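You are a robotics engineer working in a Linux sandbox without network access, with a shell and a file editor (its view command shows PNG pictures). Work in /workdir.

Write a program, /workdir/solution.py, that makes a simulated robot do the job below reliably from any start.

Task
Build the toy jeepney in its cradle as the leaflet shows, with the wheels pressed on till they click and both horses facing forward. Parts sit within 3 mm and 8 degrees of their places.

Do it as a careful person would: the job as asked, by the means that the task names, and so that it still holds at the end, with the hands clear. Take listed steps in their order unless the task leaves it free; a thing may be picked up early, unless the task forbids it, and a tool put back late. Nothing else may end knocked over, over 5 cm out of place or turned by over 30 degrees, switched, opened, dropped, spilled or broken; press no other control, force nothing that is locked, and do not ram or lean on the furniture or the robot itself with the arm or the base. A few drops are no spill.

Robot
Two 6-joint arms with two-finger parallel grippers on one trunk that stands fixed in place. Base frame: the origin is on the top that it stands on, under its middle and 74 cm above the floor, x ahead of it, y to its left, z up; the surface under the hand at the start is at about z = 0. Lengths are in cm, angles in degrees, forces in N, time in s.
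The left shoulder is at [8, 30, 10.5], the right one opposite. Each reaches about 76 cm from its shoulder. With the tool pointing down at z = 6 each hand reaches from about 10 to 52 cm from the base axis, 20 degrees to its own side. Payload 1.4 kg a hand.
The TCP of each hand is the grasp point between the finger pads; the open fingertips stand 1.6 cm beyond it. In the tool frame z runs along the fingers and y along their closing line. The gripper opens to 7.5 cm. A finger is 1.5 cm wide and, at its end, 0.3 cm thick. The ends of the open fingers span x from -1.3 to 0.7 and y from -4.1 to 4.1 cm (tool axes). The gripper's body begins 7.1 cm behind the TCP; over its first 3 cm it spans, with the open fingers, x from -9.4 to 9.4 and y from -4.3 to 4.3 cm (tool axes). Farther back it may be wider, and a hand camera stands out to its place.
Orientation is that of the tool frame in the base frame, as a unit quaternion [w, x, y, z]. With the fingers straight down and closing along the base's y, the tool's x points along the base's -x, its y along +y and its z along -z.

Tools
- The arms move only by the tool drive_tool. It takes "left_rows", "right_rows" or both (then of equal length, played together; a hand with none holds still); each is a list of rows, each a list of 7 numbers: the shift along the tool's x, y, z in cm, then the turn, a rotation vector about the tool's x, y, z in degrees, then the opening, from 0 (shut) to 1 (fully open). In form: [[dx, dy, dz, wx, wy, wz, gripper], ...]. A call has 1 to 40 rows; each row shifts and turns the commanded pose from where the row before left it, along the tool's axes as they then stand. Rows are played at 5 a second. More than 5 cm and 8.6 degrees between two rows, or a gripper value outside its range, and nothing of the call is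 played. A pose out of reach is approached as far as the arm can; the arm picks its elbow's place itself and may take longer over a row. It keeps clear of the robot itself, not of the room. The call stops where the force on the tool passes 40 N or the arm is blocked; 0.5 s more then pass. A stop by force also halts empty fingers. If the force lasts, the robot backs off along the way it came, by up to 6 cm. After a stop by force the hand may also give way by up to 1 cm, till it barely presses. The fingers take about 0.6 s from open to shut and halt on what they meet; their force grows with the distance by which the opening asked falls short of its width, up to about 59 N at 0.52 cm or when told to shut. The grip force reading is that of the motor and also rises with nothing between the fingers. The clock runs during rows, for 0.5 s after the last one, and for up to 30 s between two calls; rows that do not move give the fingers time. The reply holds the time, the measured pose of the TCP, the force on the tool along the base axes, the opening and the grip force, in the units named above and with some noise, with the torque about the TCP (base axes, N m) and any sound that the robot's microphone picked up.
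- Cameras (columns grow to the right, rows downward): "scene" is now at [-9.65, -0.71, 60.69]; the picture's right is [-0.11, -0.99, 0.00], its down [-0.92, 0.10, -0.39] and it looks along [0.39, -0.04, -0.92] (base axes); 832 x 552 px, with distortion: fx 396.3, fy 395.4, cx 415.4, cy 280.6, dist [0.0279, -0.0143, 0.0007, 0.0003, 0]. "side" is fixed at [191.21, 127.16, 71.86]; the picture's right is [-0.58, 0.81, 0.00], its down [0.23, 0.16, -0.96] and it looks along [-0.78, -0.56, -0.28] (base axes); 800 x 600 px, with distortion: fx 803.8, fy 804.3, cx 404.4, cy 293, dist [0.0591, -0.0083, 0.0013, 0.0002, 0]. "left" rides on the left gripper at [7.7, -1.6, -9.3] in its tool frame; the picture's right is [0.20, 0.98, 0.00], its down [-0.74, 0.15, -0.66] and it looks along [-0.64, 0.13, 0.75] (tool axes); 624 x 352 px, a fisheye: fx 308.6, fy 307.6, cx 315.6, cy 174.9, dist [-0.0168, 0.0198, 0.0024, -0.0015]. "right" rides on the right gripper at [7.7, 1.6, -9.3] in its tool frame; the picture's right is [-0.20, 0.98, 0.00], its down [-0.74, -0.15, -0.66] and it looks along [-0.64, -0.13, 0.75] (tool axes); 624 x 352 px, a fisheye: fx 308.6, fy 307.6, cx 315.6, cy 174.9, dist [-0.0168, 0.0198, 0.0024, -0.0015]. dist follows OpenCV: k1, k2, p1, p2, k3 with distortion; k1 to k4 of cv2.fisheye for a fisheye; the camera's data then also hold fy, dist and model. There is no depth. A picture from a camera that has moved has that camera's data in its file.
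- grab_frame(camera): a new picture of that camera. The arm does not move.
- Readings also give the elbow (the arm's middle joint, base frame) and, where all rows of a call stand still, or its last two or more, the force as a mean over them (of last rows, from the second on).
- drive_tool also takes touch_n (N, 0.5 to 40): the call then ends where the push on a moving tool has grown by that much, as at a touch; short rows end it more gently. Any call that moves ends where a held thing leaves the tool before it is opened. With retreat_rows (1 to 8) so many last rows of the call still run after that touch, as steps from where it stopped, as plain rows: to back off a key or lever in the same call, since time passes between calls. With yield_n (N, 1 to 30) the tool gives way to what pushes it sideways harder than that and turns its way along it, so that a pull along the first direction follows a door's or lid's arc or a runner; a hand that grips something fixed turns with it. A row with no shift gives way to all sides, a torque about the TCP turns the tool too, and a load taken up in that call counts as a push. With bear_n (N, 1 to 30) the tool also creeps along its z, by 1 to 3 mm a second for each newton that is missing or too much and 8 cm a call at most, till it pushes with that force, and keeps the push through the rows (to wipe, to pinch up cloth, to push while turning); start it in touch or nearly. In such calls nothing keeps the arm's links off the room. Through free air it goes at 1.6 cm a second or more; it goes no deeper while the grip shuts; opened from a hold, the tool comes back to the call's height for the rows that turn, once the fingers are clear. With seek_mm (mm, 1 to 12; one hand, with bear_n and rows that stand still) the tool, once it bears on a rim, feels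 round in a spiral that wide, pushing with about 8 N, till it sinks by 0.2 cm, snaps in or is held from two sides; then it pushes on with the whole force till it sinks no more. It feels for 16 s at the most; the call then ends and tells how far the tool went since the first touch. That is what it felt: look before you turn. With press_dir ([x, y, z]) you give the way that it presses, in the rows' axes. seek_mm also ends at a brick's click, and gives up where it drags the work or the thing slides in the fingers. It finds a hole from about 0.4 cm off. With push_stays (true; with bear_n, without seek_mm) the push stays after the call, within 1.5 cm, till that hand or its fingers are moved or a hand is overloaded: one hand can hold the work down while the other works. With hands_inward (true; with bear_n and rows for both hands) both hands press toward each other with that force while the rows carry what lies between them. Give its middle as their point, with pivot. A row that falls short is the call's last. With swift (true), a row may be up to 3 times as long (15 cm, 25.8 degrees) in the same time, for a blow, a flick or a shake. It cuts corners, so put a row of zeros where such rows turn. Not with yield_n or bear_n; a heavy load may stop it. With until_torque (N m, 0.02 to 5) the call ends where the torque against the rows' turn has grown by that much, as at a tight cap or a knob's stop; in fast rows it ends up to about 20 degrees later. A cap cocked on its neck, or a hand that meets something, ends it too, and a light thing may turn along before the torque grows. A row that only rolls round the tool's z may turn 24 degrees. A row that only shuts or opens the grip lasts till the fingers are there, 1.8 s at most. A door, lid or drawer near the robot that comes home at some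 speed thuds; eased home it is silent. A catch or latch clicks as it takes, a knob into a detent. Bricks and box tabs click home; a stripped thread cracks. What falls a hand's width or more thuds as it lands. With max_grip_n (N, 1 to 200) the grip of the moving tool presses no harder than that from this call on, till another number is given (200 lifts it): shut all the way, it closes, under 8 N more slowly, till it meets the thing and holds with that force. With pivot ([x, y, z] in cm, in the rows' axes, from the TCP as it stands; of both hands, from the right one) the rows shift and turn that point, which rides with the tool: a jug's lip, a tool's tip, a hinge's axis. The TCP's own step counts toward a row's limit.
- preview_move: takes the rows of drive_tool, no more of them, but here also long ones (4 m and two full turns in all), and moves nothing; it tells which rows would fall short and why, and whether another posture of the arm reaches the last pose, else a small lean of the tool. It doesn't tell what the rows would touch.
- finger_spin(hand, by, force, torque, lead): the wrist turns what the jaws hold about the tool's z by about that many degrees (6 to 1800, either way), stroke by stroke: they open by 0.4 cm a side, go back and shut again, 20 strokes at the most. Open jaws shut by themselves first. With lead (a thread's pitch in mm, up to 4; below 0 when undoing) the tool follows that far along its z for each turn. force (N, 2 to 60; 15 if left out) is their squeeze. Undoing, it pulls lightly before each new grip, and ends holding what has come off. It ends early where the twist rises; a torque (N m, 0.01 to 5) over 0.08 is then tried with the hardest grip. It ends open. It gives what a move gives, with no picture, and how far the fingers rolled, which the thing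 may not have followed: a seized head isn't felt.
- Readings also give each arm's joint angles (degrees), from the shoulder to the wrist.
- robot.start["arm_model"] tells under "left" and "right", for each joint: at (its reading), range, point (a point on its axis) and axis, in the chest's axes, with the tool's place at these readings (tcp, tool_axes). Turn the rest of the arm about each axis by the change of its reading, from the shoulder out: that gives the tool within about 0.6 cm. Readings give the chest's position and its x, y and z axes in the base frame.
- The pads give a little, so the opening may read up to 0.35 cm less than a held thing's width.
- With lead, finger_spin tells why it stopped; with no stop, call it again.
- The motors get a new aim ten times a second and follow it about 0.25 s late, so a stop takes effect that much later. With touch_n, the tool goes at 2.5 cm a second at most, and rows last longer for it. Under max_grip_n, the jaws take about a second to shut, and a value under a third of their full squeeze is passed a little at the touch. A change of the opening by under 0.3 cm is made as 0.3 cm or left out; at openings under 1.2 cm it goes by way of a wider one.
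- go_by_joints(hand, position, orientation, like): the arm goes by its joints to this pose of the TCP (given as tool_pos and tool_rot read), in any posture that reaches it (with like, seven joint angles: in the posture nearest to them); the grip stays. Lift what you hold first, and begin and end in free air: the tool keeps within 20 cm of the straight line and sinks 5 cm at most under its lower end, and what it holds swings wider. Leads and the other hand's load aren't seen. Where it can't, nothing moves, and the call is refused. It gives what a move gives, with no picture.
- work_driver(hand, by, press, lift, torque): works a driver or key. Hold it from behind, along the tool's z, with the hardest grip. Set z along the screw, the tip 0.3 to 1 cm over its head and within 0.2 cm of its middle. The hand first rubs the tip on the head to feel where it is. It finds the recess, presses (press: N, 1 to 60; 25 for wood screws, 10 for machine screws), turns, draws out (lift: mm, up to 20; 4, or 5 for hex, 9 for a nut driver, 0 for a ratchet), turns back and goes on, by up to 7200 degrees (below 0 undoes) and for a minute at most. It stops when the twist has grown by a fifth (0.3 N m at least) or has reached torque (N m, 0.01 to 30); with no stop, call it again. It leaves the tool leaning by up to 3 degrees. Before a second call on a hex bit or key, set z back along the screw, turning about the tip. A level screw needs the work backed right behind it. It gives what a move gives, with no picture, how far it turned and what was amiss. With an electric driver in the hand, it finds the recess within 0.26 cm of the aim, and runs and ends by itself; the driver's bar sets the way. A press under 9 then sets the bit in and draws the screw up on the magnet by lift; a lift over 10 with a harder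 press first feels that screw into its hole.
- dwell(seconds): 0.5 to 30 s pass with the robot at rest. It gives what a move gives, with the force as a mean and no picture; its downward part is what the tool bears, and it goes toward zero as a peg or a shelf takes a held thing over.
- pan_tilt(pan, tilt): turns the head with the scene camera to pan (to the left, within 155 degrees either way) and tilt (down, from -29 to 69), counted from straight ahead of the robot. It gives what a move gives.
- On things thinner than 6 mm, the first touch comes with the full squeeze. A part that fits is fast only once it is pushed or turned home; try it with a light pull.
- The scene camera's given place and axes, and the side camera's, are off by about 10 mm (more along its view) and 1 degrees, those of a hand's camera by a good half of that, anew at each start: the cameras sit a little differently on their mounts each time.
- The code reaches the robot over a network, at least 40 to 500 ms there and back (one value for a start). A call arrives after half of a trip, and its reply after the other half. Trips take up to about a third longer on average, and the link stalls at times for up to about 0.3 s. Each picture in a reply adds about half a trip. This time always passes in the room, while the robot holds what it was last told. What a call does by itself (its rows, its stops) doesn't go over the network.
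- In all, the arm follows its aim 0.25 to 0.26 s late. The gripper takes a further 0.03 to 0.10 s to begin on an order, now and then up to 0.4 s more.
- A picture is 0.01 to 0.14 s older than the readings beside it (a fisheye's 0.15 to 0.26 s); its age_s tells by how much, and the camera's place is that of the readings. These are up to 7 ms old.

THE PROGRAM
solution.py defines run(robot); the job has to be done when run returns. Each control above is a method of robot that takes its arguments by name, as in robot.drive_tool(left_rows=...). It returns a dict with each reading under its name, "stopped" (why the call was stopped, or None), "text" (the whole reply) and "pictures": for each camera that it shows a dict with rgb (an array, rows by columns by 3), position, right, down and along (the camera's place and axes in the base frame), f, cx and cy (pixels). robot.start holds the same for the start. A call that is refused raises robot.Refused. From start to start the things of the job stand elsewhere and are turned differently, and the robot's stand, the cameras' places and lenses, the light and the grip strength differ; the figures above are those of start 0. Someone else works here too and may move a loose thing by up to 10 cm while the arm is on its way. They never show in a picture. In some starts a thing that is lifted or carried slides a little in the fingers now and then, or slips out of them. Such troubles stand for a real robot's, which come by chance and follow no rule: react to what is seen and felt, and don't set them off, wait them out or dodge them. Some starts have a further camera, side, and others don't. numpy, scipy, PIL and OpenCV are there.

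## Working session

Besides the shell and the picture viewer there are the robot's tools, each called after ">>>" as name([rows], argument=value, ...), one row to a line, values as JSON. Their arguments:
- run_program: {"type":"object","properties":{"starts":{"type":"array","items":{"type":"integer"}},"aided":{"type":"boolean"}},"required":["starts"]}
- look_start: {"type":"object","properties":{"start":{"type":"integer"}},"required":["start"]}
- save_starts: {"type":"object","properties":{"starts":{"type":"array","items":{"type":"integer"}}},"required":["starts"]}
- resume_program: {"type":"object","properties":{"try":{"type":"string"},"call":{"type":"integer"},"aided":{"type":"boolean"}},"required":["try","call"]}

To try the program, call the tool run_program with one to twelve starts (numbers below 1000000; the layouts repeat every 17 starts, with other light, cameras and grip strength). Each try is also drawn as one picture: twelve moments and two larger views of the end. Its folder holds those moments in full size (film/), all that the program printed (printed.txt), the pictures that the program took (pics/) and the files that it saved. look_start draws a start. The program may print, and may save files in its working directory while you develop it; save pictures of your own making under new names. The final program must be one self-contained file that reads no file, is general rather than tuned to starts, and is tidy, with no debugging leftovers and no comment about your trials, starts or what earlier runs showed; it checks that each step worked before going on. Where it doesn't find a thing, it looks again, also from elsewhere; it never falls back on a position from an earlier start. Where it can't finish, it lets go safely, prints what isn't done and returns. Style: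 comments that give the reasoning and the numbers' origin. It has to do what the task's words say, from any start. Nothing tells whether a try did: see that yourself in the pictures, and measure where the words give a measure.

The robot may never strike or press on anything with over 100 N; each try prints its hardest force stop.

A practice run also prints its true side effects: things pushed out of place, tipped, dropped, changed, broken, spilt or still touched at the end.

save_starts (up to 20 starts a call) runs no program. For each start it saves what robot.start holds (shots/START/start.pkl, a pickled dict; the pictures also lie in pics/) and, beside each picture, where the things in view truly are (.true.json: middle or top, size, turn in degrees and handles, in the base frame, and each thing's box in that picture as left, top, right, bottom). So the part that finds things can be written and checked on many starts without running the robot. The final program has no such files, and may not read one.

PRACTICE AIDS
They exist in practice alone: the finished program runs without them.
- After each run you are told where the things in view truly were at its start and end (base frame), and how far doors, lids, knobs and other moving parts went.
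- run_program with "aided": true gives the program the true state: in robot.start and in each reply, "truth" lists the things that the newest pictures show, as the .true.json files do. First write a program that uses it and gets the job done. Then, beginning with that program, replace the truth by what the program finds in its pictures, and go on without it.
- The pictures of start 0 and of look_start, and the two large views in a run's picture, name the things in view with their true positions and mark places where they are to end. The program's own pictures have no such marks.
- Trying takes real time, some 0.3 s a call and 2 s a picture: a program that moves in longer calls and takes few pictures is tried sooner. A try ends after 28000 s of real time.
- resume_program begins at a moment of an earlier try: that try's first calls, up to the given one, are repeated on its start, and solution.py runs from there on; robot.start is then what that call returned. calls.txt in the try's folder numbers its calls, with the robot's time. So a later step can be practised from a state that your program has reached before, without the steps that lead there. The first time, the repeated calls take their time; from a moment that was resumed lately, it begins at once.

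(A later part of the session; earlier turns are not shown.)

```bash
cd /workdir; cat src/f_world.py src/g_plan.py
```

```text
# ----------------------------------------------------------------------------------------------
# The world: which things there are, finding them in pictures, and following them.
# ----------------------------------------------------------------------------------------------
Shot = collections.namedtuple("Shot", "hand q width view")

KEY_COLOUR = {"leaflet": PAPER, "chassis": BLACK, "left board": WOOD, "right board": WOOD, "roof": BLUE,
              "bonnet": RED, "bench": GREEN, "sign": CREAM, "wheel": BLACK, "panel": YELLOW, "windscreen": RED,
              "horse": CHROME}
LOOK_ALIKE_TURNED = ("bench", "sign", "panel", "windscreen")     # by half a turn about z
STAY_LEVEL = ("chassis", "left board", "right board")
ON_TABLE = spread((2, 2, 0.03), (0.2, 0.2, 12))
MODEL_ERROR = np.diag(spread(0.015, 0.1) ** 2)      # what no number of pictures averages out
SIZE_ERROR = 0.04       # cm; blur swells or shrinks an outline, which passes for a change of distance
NUDGED = [spread((0.25, 0.25, 0.1), (1, 1, 2)), spread((1, 1, 0.3), (3, 3, 10))]
SLID = [spread((0.3, 0.02, 0.3), (0.5, 6, 0.5)), spread((0.8, 0.05, 0.8), (2, 20, 2))]
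GOOD_SCORE = 0.35
# Small plain boxes fit on scraps of other things, so they have to fit better to count as found.
SCORE_TO_FIND = collections.defaultdict(lambda: 0.42, sign=0.62, bench=0.5)


def quaternion_pose(reading, name):
    return pose(Rotation.from_quat(np.roll(reading[name + "_tool_rot"], -1)).as_matrix(), reading[name + "_tool_pos"])


class World:
    def __init__(self, start):
        self.belief, self.things, self.hands, self.fenced_off = Belief(), [], {}, []
        for name in ("left", "right"):
            hand = self.hands[name] = Hand(self.belief, start["arm_model"][name])
            picture = start["pictures"][name]
            axes = Rotation.from_matrix(np.c_[picture["right"], picture["down"], picture["along"]]).as_matrix()
            hand.name, hand.lens = name, Lens(picture)
            hand.camera = Thing(self.belief, "camera")
            hand.camera.put(hand, inv(quaternion_pose(start, name)) @ pose(axes, picture["position"]), spread(0.5, 0.6))
        self.fixtures = [(POLE, np.eye(4))] + [(FOOT, shift(hand.links.foot)) for hand in self.hands.values()]

    def add(self, kind):
        self.things.append(Thing(self.belief, kind))
        return self.things[-1]

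    def bodies(self, without=()):
        return self.fixtures + [(t.shape, t.pose) for t in self.things if t.known and t not in without]

    def obstacles(self, without=()):
        """A thing that is lost may well be about where it was, so that place is shunned too."""
        return self.fixtures + self.fenced_off + [(t.shape, t.pose) for t in self.things if t.placed and t not in without]

    def on_table(self, places, margin):
        """The table surely spans the outline round all that stands on it."""
        corners = np.vstack([apply(T, shape.skin) for shape, T in self.bodies()])
        outline = cv2.convexHull(corners[corners[:, 2] < 1.5, :2].astype(np.float32))
        return np.array([cv2.pointPolygonTest(outline, (float(x), float(y)), True) > margin for x, y, _ in places])

    def scene(self, hand, without=()):
        """All that the hand's camera may see, in its frame."""
        to_camera, mount = inv(hand.camera.pose), inv(hand.camera.local)
        own = [(SLIDES, mount)] + [(hand.shape, mount)] * (hand not in without)
        return own + [(shape, to_camera @ T) for shape, T in self.bodies(without)]

    def match(self, shot, thing, more_doubt=0):
        shot.hand.stand_at(shot.q, shot.width)
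        T, rows = self.belief.between(shot.hand.camera, thing)
        cov = self.belief.doubt(rows) + MODEL_ERROR + more_doubt
        sight = (thing.shape.centre - inv(T)[:3, 3]) * SIZE_ERROR / thing.shape.radius
        cov[:3, :3] += np.outer(sight, sight)
        scene = [(thing.shape, T)] + self.scene(shot.hand, [thing])
        match = Match(shot.view, scene, cov)
        match.rows, match.cov, match.scene = rows, cov, scene
        return match

    def track(self, shot, thing, match=None):
        """Corrects the belief by this picture. True if the thing is where it should be, False if
        it is not, None if the picture can't tell."""
        match = match or self.match(shot, thing)
        found = bool(match.score > GOOD_SCORE and match.surprise < 6)
        trace("track", self, shot, thing, match, found)
        if found:
            self.belief.learn(match.rows, match.cov, match.step, match.info)
            return True
        # A board that has been moved still covers most of its old place; its long edges decide.
        if thing in self.hands.values() or not match.length:
            return None
        gone = match.length > 250 if thing.kind.endswith("board") else presence(shot.view, match.scene) < 0.5
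        return False if gone else None

    def follow(self, shot, thing):
        """Tracks a thing that may have been nudged, or may have slid in the fingers."""
        match = self.match(shot, thing)
        if match.length and (match.score < 0.55 or match.surprise > 4):
            sigmas = SLID if isinstance(thing.holder, Hand) else NUDGED
            if thing.kind in STAY_LEVEL:
                sigmas = [sigma * (1, 1, 0, 0, 0, 1) for sigma in sigmas]
            score, k = max((self.match(shot, thing, thing.noise(sigma)).score, k) for k, sigma in enumerate(sigmas))
            if score > max(0.45, match.score + (0.12 if match.surprise < 4 else -0.02)):
                thing.loosen(sigmas[k])
                match = None
        return self.track(shot, thing, match)

    def track_in(self, shots, thing):
        """Tracks a thing through several pictures, the clearest first; counts those that show it."""
        def clearness(shot):
            shot.hand.stand_at(shot.q, shot.width)
            scene = [(thing.shape, inv(shot.hand.camera.pose) @ thing.pose)] + self.scene(shot.hand, [thing])
            return Edges(shot.view, scene, 3, most=60).length
        return sum(bool(self.track(shot, thing)) for shot in sorted(shots, key=clearness, reverse=True)[:4])

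    def read_sign(self, shot, sign):
        """Whether the sign's word can be read; if it stands on its head, the belief is set right."""
        shot.hand.stand_at(shot.q, shot.width)
        upright, inverted = lettering(shot.view, inv(shot.hand.camera.pose) @ sign.pose)
        legible = max(upright, inverted) > 0.62 and abs(upright - inverted) > 0.1
        trace("read", upright, inverted)
        if legible and inverted > upright:
            sign.turn(pose(rot([np.pi, 0, 0]), 2 * sign.shape.centre))
        return legible

    def blobs(self, shot, thing):
        """Patches of the thing's colour that nothing known accounts for: (merit, place on the table)."""
        hand, view, stride = shot.hand, shot.view, 2
        hand.stand_at(shot.q, shot.width)
        camera, classes = hand.camera.pose, view.classes[0][::stride, ::stride]
        colour = KEY_COLOUR[thing.kind]
        mask = classes[..., TABLE] < 100 if colour == CHROME else classes[..., colour] > 150
        if colour in (YELLOW, CREAM):
            mask &= classes[..., colour] > classes[..., WOOD]
        pixels = np.c_[columns, rows] * stride
        rays = view.rays(pixels)
        down = -(rays @ camera[2, :3])
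        distance = (camera[2, 3] - thing.shape.centre[2]) / np.maximum(down, 1e-3)
        places = apply(camera, rays * distance[:, None])
        keep = np.flatnonzero(view.shows(pixels) & (np.linalg.norm(places[:, :2] - (25, 20), axis=1) < 85))
        expected = cast(self.scene(hand, [thing]), rays[keep])[2]
        taken = keep[(expected != TABLE) & ((expected != WOOD) | (colour in (WOOD, CHROME)))]
        known = np.zeros(mask.shape, np.uint8)      # with a rim, since known things are a little off
        known[rows[taken], columns[taken]] = 1
        keep = keep[cv2.dilate(known, np.ones((3, 3)))[rows[keep], columns[keep]] == 0]
        mask = np.zeros(mask.shape, np.uint8)
        mask[rows[keep], columns[keep]] = 1
        labels = cv2.connectedComponents(cv2.dilate(mask, np.ones((3, 3))))[1][rows[keep], columns[keep]]
        sides = np.sort(thing.shape.hi.max(0) - thing.shape.lo.min(0))
        for label in np.flatnonzero(np.bincount(labels) > 5):
            i = keep[labels == label]
            share = (distance[i] ** 2).sum() * (stride / view.focal[0]) ** 2 / (sides[1] * sides[2])
            if 0.08 < share < 2.5:
                yield np.sqrt(len(i)) * min(share, 0.8, 0.8 / share), np.median(places[i, :2], axis=0)

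    def fit_at(self, shot, thing, shape, place, rests):
        """The best match for a thing that lies near `place` in one of these ways, turned anyhow."""
        shot.hand.stand_at(shot.q, shot.width)
        others, rng, tries = self.scene(shot.hand, [thing]), np.random.default_rng(0), []
        (camera, by_camera), loose = shot.hand.camera.locate(), max(0.8, shape.radius / 5)
        for rest in rests:
            half_turn = thing.kind in LOOK_ALIKE_TURNED and rest[2, 2] > 0.9
            for yaw in np.arange(0, 180 if half_turn else 360, 30) * DEG:
                T = flat(*place, yaw) @ rest
                own = adjoint(pose(T[:3, :3].T))
                cov = own @ np.diag(spread((loose, loose, 0.1), (1, 1, 12)) ** 2) @ own.T
                cov += self.belief.doubt(adjoint(inv(T) @ camera) @ by_camera)
                step, merit, _ = rough_step(shot.view, [(shape, inv(camera) @ T)] + others, cov, rng)
                tries.append((merit, inv(camera) @ T @ twist(step), cov, rest))
        matches = []
        for _, T, cov, rest in sorted(tries, key=lambda t: -t[0])[:4]:
            match = Match(shot.view, [(shape, T)] + others, cov / 3)
            T = camera @ match.pose @ inv(rest)
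            eye, middle = camera[:3, 3], camera[:3] @ match.pose @ [*shape.centre, 1]
            middle = eye + (middle - eye) * (eye[2] - apply(rest, shape.centre)[2]) / (eye[2] - middle[2])
            match.shot, match.lying = shot, flat(*middle[:2], yaw_of(T)) @ rest
            matches.append(match)
        return max(matches, key=lambda match: match.evidence)

    def find(self, thing, shots, rests, shape=None, where=None):
        """Searches the pictures for a thing that lies on the table, at places that `where` allows.
        Gives the score of the find, or 0."""
        thing.lost = True
        blobs = [(merit, k, place) for k, shot in enumerate(shots) for merit, place in self.blobs(shot, thing)
                 if where is None or where(place)]
        matches = []
        for _, k, place in sorted(blobs, key=lambda blob: -blob[0])[:8]:
            matches.append(self.fit_at(shots[k], thing, shape or thing.shape, place, rests))
            trace("fit", self, shots[k], thing, matches[-1], place)
            if sum(match.score > 0.5 for match in matches) > 1:
                break
        matches = [match for match in matches if match.score > SCORE_TO_FIND[thing.kind] and match.evidence > 1]
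        best = max(matches, key=lambda match: match.evidence, default=None)
        if best is None:
            return 0
        thing.put(None, best.lying, ON_TABLE)
        best.shot.hand.stand_at(best.shot.q, best.shot.width)
        T, rows = self.belief.between(best.shot.hand.camera, thing)
        cov, info = self.belief.doubt(rows) + MODEL_ERROR, best.info / 4
        step = np.linalg.solve(np.linalg.inv(cov) + info, info @ untwist(inv(T) @ best.pose))
        self.belief.learn(rows, cov, step, info)
        return best.score


# ----------------------------------------------------------------------------------------------
# Room to move. The arm is a set of balls, and paths are sought among postures that keep clear.
# ----------------------------------------------------------------------------------------------
FAR = 4.0                           # clearances beyond this are of no interest
FOLDS = np.array([(0, 85, 78), (-20, 90, 80), (-37, 104, 82)]) * DEG     # shoulder, elbow, pitch; the hand is high
RANDOM = np.random.default_rng(0)
# The leaflet stands at the table's back edge; the wall rises there.
WALL_BEHIND = Shape([box(11, 60, -150, 150, 0, 100, ANY)])


def finger_section(z):
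    """The back edge (x) and the inner and outer faces (y) of the hull round a finger."""
    return [np.interp(-z, (-1.6, 6.0), ends) for ends in ((-0.8, -9.8), (0, 0.2), (0.29, 2.4))]


@functools.lru_cache(maxsize=64)
def hand_balls(width, camera_side):
    """Rows of (x, y, z, radius) in the tool frame. The farther from the tips, the more to spare."""
    balls = []
    for z in (1.45, 1.05, 0.6, 0.1, -0.5, -1.2, -2.0, -3.0, -4.1, -5.4):
        back, inner, outer = finger_section(z)
        r = (outer - inner) / 2
        balls += [(x, s * (width / 2 + inner + r), z, r + 0.04 * (1.45 - z)) for s in SIDES
                  for x in np.linspace(back + 1.8 * r, 0.54 - r, 3 if z > -2.5 else 4)]
    slides = max(4.3, width / 2 + 2.6) - 1.2
    balls += [(x, y, -7.2, 1.7) for x in (-8.6, -5.9, -3.2, -0.5) for y in np.linspace(-slides, slides, 4)]
    balls += [(x, y, -8.6, 1.8) for x in (-8.1, -0.5) for y in (-3.1, 0, 3.1)]
    balls += [(-4.4, 0, z, 3.6) for z in (-11, -14, -17, -20)]
    balls += [(x, camera_side * (x + 1.5) / 5.8, -12.1 + 0.23 * x, 1.0) for x in (0.5, 2.3, 4.1, 5.9)]
    return np.array(balls + [(8.4, camera_side * 1.7, -10.2, 1.7)])


def arm_balls(hand, q, width, load=None):
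    """Centres (postures x balls x 3) and radii of the whole arm; `load` is points in the tool frame."""
    T, joints, swing_axis = hand.links.forward(q + hand.bias(hand.q))
    balls = hand_balls(round(width, 1), np.sign(hand.camera.local[1, 3]))
    if load is not None:
        balls = np.vstack([balls, np.c_[load, np.zeros(len(load))]])
    centres = [balls[:, :3] @ T[:, :3, :3].transpose(0, 2, 1) + T[:, None, :3, 3],
               joints[:, 3:] + np.array([4, 7.5])[:, None] * swing_axis[:, None]]
    for link, shares in enumerate([(0.6, 0.8, 1), (0.2, 0.4, 0.6, 0.8, 1)]):
        centres.append(joints[:, link, None] + np.array(shares)[:, None] * np.diff(joints, axis=1)[:, link, None])
    return apply(twist(hand.errors[12:18]), np.concatenate(centres, 1)), np.r_[balls[:, 3], 3.8, 3.8, [5.0] * 8]


def gaps(P, radii, bodies):
    """How far balls stay from the bodies."""
    gap = np.full(len(P), FAR)
    lo, hi = P.min(0) - FAR - radii.max(), P.max(0) + FAR + radii.max()
    for shape, T in bodies:
        centre = apply(T, shape.centre)
        if (centre + shape.radius < lo).any() or (centre - shape.radius > hi).any():
            continue
        local = apply(inv(T), P)
        outside = np.abs(local - shape.centre) - (shape.hi.max(0) - shape.centre)
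        near = np.flatnonzero(np.maximum(np.maximum(outside[:, 0], outside[:, 1]), outside[:, 2]) - radii < gap)
        for part in np.array_split(near, len(near) // 4000 + 1):
            gap[part] = np.minimum(gap[part], shape.distance(local[part]) - radii[part])
    return gap


class Space:
    """Where one arm may go at this opening, with the thing that it holds, among the other things."""

    def __init__(self, world, hand, width, without=(), other_parked=False):
        held = [thing for thing in world.things if thing.known and thing.holder is hand and thing not in without]
        self.hand, self.width = hand, width
        self.load = apply(held[0].local, held[0].shape.skin) if held else None
        self.bodies = world.obstacles([*without, *held])
        self.bodies += [(WALL_BEHIND, t.pose) for t in world.things if t.known and t.kind == "leaflet"]
        other = next(h for h in world.hands.values() if h is not hand)
        centres, radii = arm_balls(other, (other.parking if other_parked else other.q)[None], OPEN)
        self.other = cKDTree(centres[0, radii > 0.9])

    def clearance(self, q):
        centres, radii = arm_balls(self.hand, np.atleast_2d(q), self.width, self.load)
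        gap = gaps(centres.reshape(-1, 3), np.tile(radii, len(centres)), self.bodies).reshape(len(centres), -1)
        big = radii > 0.9
        to_other = self.other.query(centres[:, big], distance_upper_bound=15)[0] - radii[big] - 5
        return np.c_[gap, to_other, centres[..., 2] - radii].min(1)

    def postures_near(self, poses):
        """Postures for the poses; a joint that would pass its limit stays short of it."""
        links = self.hand.links
        return np.clip(self.hand.postures(np.array(poses))[0], links.low + 0.04, links.high - 0.04)

    def exits(self, q):
        """Postures through which to leave q: raised, drawn back along the fingers, or folded up."""
        T = self.hand.pose_at(q)
        inward = unit((self.hand.links.foot - T[:3, 3]) * (1, 1, 0))
        poses = [shift(up * UP + back * inward) @ T for up in (2.5, 6, 11) for back in (0, up / 2)]
        poses += [T @ shift(0, 0, -back) for back in (4, 9)]
        return [*self.postures_near(poses), *(np.r_[q[0], fold, 0, q[5]] for fold in FOLDS)]

    def side_exits(self, q):
        """More of them: raised to any side, or folded up with the hand rolled."""
        sides = [(np.cos(a), np.sin(a), 2) for a in np.arange(0, 360, 60) * DEG]
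        poses = [shift(np.multiply(side, far)) @ self.hand.pose_at(q) for side in sides for far in (1.2, 3.5)]
        return [*self.postures_near(poses), *(np.r_[q[0], fold, 0, roll * DEG] for fold in FOLDS for roll in (-90, 0, 90))]

    def route(self, start, goal, margin):
        """Postures close together from start to goal, and their clearances; None if there is no way.
        Near either end, the margin shrinks to what that end has."""
        ends = np.array([start, goal])
        at_ends, places = self.clearance(ends), self.hand.links.forward(ends)[0][:, :3, 3]

        @functools.lru_cache(maxsize=None)
        def leg(i, j):
            q = np.linspace(nodes[i], nodes[j], int(cost[i, j] / 1.5) + 2)
            away = np.linalg.norm(self.hand.links.forward(q)[0][:, None, :3, 3] - places, axis=2)
            need = np.minimum(margin, (at_ends - 0.1 + 0.2 * away).min(1))
            if self.hand.links.room(q).min() < min(0, self.hand.links.room(ends).min()) - 0.01:
                return None
            if (self.clearance(q[::4]) < need[::4]).any():
                return None
            clear = self.clearance(q)
            return (q, clear) if (clear >= need).all() else None

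        nodes = ends
        for exits in (self.exits, self.side_exits, lambda q: np.repeat(self.exits(q), 3, 0) + RANDOM.normal(0, 0.3, (33, 6))):
            more = np.vstack([exits(q) for q in ends])
            more = more[(self.hand.links.room(more) > 0.02) & (self.clearance(more) > min(margin, at_ends.min() - 0.1))]
            nodes = np.vstack([nodes, more])
            leg.cache_clear()
            cost = np.linalg.norm((nodes[:, None] - nodes) * (45, 45, 35, 25, 20, 15), axis=2) + 2
            while True:
                total, before = dijkstra(cost, indices=1, return_predecessors=True)
                if np.isinf(total[0]):
                    break
                i, legs = 0, []
                while i != 1 and leg(i, before[i]):
                    legs.append(leg(i, before[i]))
                    i = before[i]
                if i == 1:
                    return [np.concatenate(part) for part in zip(*legs)]
                cost[i, before[i]] = cost[before[i], i] = np.inf
        return None
```

```bash
cd /workdir; cat src/h_arm.py src/i_grips.py
```

```text
# ----------------------------------------------------------------------------------------------
# Driving an arm.
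# ----------------------------------------------------------------------------------------------
STAND_OFF = 4.5     # cm along the fingers from which a grip is begun, and to which the hand leaves


class Setback(Exception):
    """A step did not work out; the caller looks again and makes a new plan."""


def between_poses(A, B, cm, degrees):
    """Poses from A (left out) to B in a straight line, in steps no greater than these."""
    step = untwist(inv(A) @ B)
    count = int(max(np.linalg.norm(step[:3]) / cm, np.linalg.norm(step[3:]) / (degrees * DEG))) + 1
    return [A @ twist(step * (k + 1) / count) for k in range(count)]


class Arm:
    """Rows move the commanded pose, which is not read back: it is reckoned here."""
    GIVE = np.array([0.2, 0.2, 0.2, 3.0, 3.0, 3.0]) * DEG / 100     # how the joints yield, per N cm

    def __init__(self, robot, world, hand):
        self.robot, self.world, self.hand, self.name = robot, world, hand, hand.name
        self.clicks = 0
        self.read(robot.start)
        self.command, self.opening, self.held_width = self.reading, OPEN, 0

    def read(self, reply):
        self.reply, self.reading = reply, quaternion_pose(reply, self.name)
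        self.q, self.width = self.hand.links.inverse(self.reading)[0][0], reply[self.name + "_width"]
        self.clicks += "heard: snap" in reply["text"]
        self.to_present()

    def to_present(self):
        self.hand.stand_at(self.q, self.width)

    @property
    def load(self):
        return next((thing for thing in self.world.things if thing.known and thing.holder is self.hand), None)

    def play(self, poses, **options):
        """One row for each pose (of the readings), and a row at rest. Tells why it stopped, if so."""
        path = [self.command]
        for T in [*poses, None]:
            path += between_poses(path[-1], path[-1] if T is None else T, 4.95, 8.5)
        steps = [untwist(inv(A) @ B) for A, B in zip(path, path[1:])]
        rows = [[*map(float, np.r_[step[:3], step[3:] / DEG]), float(self.opening / OPEN)] for step in steps]
        for k in range(0, len(rows), 40):
            self.read(self.robot.drive_tool(**{self.name + "_rows": rows[k:k + 40]}, **options))
            stopped = self.reply["stopped"]
            self.command = self.reading if stopped else path[min(k + 40, len(rows))]
            trace("play", self, rows[k:k + 40], options)
            if self.load and self.width < self.held_width / 2:
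                self.load.fall()
                raise Setback("a part slipped out of the fingers")
            if stopped:
                return stopped
        return None

    def open_to(self, width):
        self.opening = min(width, OPEN)
        self.play([self.command])

    def line_to(self, T, pace, start=None):
        """Commands that lead straight to a true pose at `pace` cm a row. They keep the present
        lead over the reading, which makes up for the joints' sag."""
        q, room = self.hand.posture(T)
        if room < -2 * DEG:
            raise Setback("out of reach")
        goal = self.hand.links.forward(q)[0][0] @ inv(self.reading) @ self.command
        return between_poses(self.command if start is None else start, goal, pace, 4 * pace)

    def glide(self, T, pace=1.0):
        return self.play(self.line_to(T, pace))

    def stood_off(self, T):
        """The pose drawn back along the fingers, as far as the joints allow."""
        poses = [T @ shift(0, 0, -share * STAND_OFF) for share in (1, 0.75, 0.5)]
        return next((X for X in poses if self.hand.posture(X)[1] > 0.5 * DEG), poses[-1])

    def let_go(self, width):
        """Opens and draws back. A row that only opens lasts till the fingers are open."""
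        self.opening = min(width, OPEN)
        self.play([self.command, *self.line_to(self.stood_off(self.hand.pose), 0.8)])

    def miss(self, T):
        """How far (cm) the fingers are from a true pose; a turn counts at 5 cm of lever."""
        step = untwist(inv(self.hand.pose) @ T)
        return np.linalg.norm(step[:3]) + 5 * np.linalg.norm(step[3:])

    def settle(self, T, within=0.08):
        """Friction leaves the arm up to 2 mm short; a second or third go makes that up."""
        for _ in range(3):
            if self.miss(T) > within and self.glide(T):
                raise Setback("the arm was stopped")

    def leading(self, command, force, step=np.zeros(6)):
        """The command, changed so that the pads push harder by `force` (N, base axes) and the tool
        makes a small `step`. The wrist yields by some 10 degrees under 25 N: it has to lead by that."""
        links, force = self.hand.links, self.reading[:3, :3].T @ force
        by_joint = links.jacobian(self.q)
        lead = np.linalg.solve(by_joint, step) + self.GIVE * (by_joint.T @ np.r_[force, np.cross(PAD, force)])
        return links.forward(links.inverse(command)[0][0] + lead)[0][0]

    def lean(self, newtons, way, unloaded):
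        """Pushes with this force along `way`, and brings the tool back to the line and the attitude
        of the reading `unloaded`. One call gets most of the way there."""
        gone = (apply(self.reading, PAD) - apply(unloaded, PAD)) @ way
        more = (newtons + way @ self.reply[self.name + "_ft_force"]) * way
        goal = self.leading(self.command, more, untwist(inv(self.reading) @ shift(gone * way) @ unloaded))
        return self.play(between_poses(self.command, goal, 0.7, 2.5))

    def relax(self):
        """Takes the command's lead back, so that the tool no longer pushes."""
        self.play(between_poses(self.command, self.reading, 1.6, 5))

    def travel(self, goal, opening=None):
        """Goes to a posture by a free way, the slower the nearer it passes things."""
        widest = max(self.width, opening or 0)
        space = Space(self.world, self.hand, widest)
        found = space.route(self.q, goal, 1.2) or space.route(self.q, goal, 0.4)
        if found is None:
            raise Setback("no free way")
        q, clear = found
        T = self.hand.links.forward(q)[0]
        lengths = np.linalg.norm(np.diff(T[:, :3, 3], axis=0), axis=1)
        angles = Rotation.from_matrix(T[:-1, :3, :3].transpose(0, 2, 1) @ T[1:, :3, :3]).magnitude()
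        pace = np.clip(0.3 + 0.2 * np.minimum(clear[:-1], clear[1:]), 0.3, 1)
        rows = np.r_[0, np.cumsum(np.maximum(lengths / 4.6, angles / (7.8 * DEG)) / pace + 1e-6)]
        marks = np.linspace(0, rows[-1], int(rows[-1]) + 2)[1:]
        self.opening = self.opening if opening is None else min(opening, OPEN)
        if self.play(self.hand.links.forward(np.stack([np.interp(marks, rows, joint) for joint in q.T], 1))[0]):
            raise Setback("the arm was stopped")
        if np.linalg.norm(untwist(inv(self.reading) @ self.command) / spread(1.5, 3)) > 1:
            self.command = self.reading     # in free air the lead is small; so the reckoning was off

    def shoot(self):
        reply = self.robot.grab_frame(camera=self.name)
        self.clicks += "heard: snap" in reply["text"]
        return Shot(self.hand, self.q, self.width, View(reply["pictures"][self.name]))


# ----------------------------------------------------------------------------------------------
# Grips. A grip is the tool's pose in a part's frame. Grips that differ only by a turn under
# which the part looks the same form a family: any member may take it and any other set it down.
# ----------------------------------------------------------------------------------------------
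def off_centre(spot, axis, by, cost):
    """Spots to either side, for a part that lies flat: the tips then stay above the table."""
    return [(np.add(spot, side * by * np.eye(3)[axis]), cost) for side in SIDES]


# Per kind: closing axis, width there, and pairs of (where the pads go, extra cost).
FACES = {
    "wheel": [(0, 4.36, [((0, 0.15, 0), 0), *off_centre((0, 0, 0), 1, 0.5, 1.0)])],
    "bench": [(1, 1.5, [((0, 0, 1.65), 0), ((-2.2, 0, 1.65), 0.5), ((-4.2, 0, 1.65), 1.5), ((-3.5, 0, 0.9), 2)]),
              (2, 2.12, off_centre((-3.5, 0, 1.06), 1, 0.3, 2))],
    "bonnet": [(1, 5.46, [((0, 0, 2.2), 0), ((-2, 0, 2.3), 0.7), ((2, 0, 2.3), 0.7)])],
    "roof": [(1, 3.86, [((1.3, 0, 2.15), 0), ((-1.2, 0, 2.15), 0.3)])],
    "panel": [(1, 0.66, [((x, 0, 5.0), (x / 5) ** 2) for x in (0, -3.6, 3.6, -6.6, 6.6)]),
              (2, 6.17, off_centre((-4.5, 0, 3.08), 1, 0.55, 3) + off_centre((4.5, 0, 3.08), 1, 0.55, 3))],
    "windscreen": [(0, 0.66, [((0, y, 5.0), abs(y) / 4) for y in (0, -2.3, 2.3)]),
                   (1, 6.06, [((0, 0, 4.6), 0.8), *off_centre((0, 0, 3.2), 0, 0.55, 3)])],
    "sign": [(0, 0.66, [((0, 0, 1.7), 0)]), (1, 5.12, [((0, 0, 1.7), 0.8), *off_centre((0, 0, 1.6), 0, 0.55, 3)])],
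    "horse": [(1, 0.58, [((-0.05, 0, 1.95), 0), ((-0.9, 0, 2.6), 1.0)]),
              (0, 3.05, [((-0.14, 0, 1.9), 4)]), (0, 2.47, off_centre((0.18, 0, 1.8), 1, 0.5, 4))],
}
SPARE_TO_TAKE, SPARE_TO_LEAVE = 1.2, 0.7    # cm that the fingers open beyond the part's width
LIFT = 1.5 * UP     # frees a part from any slot or peg, with 0.7 cm to spare

# A place for a part: its pose in a holder's frame (None: the table), and the shift that frees it.
Seat = collections.namedtuple("Seat", "holder local way_out")


def seat_pose(seat):
    return seat.local if seat.holder is None else seat.holder.pose @ seat.local


def way_out_of(seat):
    return seat.way_out if seat.holder is None else seat.holder.pose[:3, :3] @ seat.way_out


def same_looking_turns(kind):
    if kind == "wheel":
        return np.array([pose(rot([0, a, 0])) for a in np.arange(0, 360, 15) * DEG])
    return np.array([np.eye(4)] + [flat(0, 0, np.pi)] * (kind in ("bench", "sign")))


@functools.lru_cache(maxsize=None)
def grips_on(kind):
    """Rows of (pose, width, extra cost), for every tilt at which the hand keeps clear of the part."""
    rows = []
    for (axis, width, spots), sign in itertools.product(FACES[kind], SIDES):
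        closing, fingers = sign * np.eye(3)[axis], np.eye(3)[axis - 1]
        balls = hand_balls(round(min(width + 0.6, OPEN), 1), 0)
        for (spot, cost), tilt in itertools.product(spots, np.arange(0, 360, 10) * DEG):
            T = pose(np.c_[np.cross(closing, fingers), closing, fingers] @ rot([0, tilt, 0]), spot) @ shift(-PAD)
            if (SHAPES[kind].distance(apply(T, balls[:, :3])) > balls[:, 3] - 0.05).all():
                rows.append((T, width, cost))
    return rows


class Grips:
    """All grips on a part, family after family; if it is in a hand, that grip comes first."""

    def __init__(self, part):
        rows = [(inv(part.local), part.holder.width, 0)] if isinstance(part.holder, Hand) else []
        poses, widths, costs = map(np.array, zip(*rows, *grips_on(part.kind)))
        turns = same_looking_turns(part.kind)
        self.size, self.pose = len(turns), (turns @ poses[:, None]).reshape(-1, 4, 4)
        self.width, self.cost = np.repeat(widths, self.size), np.repeat(costs, self.size)

    def best_in_family(self, costs):
        """For each grip (last axis), the least cost among the members of its family."""
        return np.repeat(costs.reshape(*costs.shape[:-1], -1, self.size).min(-1), self.size, axis=-1)


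def skewed(X, lean, turn):
    """For tool poses X, the step about the pads that leans the closing line and turns it about the upright."""
    up, steps = X[:, 2, :3], np.tile(np.eye(4), (len(X), 1, 1))
    leaned = Rotation.from_rotvec(lean * DEG * np.cross(up, (0, 1, 0)))
    steps[:, :3, :3] = (Rotation.from_rotvec(turn * DEG * up) * leaned).as_matrix()
    return shift(PAD) @ steps @ shift(-PAD)


def straddles(shape, T, opening):
    """Whether the open fingers can come to the pose T, in a part's frame, without touching it."""
    balls = hand_balls(round(opening, 1), 0)
    balls = np.vstack([balls[balls[:, 2] > -5] - (0, 0, back, 0) for back in (0, 1.5)])
    return (shape.distance(apply(T, balls[:, :3])) - balls[:, 3]).min() > 0.2


def pose_costs(space, X, openings, way_out):
    """The cost (inf: impossible) of working at tool poses X: the hand has to come and go along its
    fingers at that opening, and to make the shift `way_out`. Upright and roomy is cheap."""
    cost, openings = np.full(len(X), np.inf), np.minimum(np.broadcast_to(openings, len(X)), OPEN)
    hand, possible = space.hand, X[:, 2, 2] < -0.3
    for space.width in np.unique(openings[possible]):
        i = np.flatnonzero(possible & (openings == space.width))
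        clear, room = np.full(len(X), FAR), np.full(len(X), np.inf)
        for back, out in ((0, 0), (STAND_OFF / 2, 0), (0, 1), (STAND_OFF, 0)):
            q, to_limits = hand.postures(shift(out * way_out) @ X[i] @ shift(0, 0, -back))
            room[i] = np.minimum(room[i], to_limits)
            if back < STAND_OFF:        # at a pinch, half the stand-off will do
                i, q = i[to_limits > 1 * DEG], q[to_limits > 1 * DEG]
            if len(i):
                clear[i] = np.minimum(clear[i], space.clearance(q))
            i = i[clear[i] > 0]
        cost[i] = 2 * (np.arccos(np.clip(-X[i, 2, 2], -1, 1)) ** 2 + ramp(room[i], 12 * DEG, 0) ** 2 +
                       ramp(clear[i], 0.6, 0) ** 2)
    return cost
```

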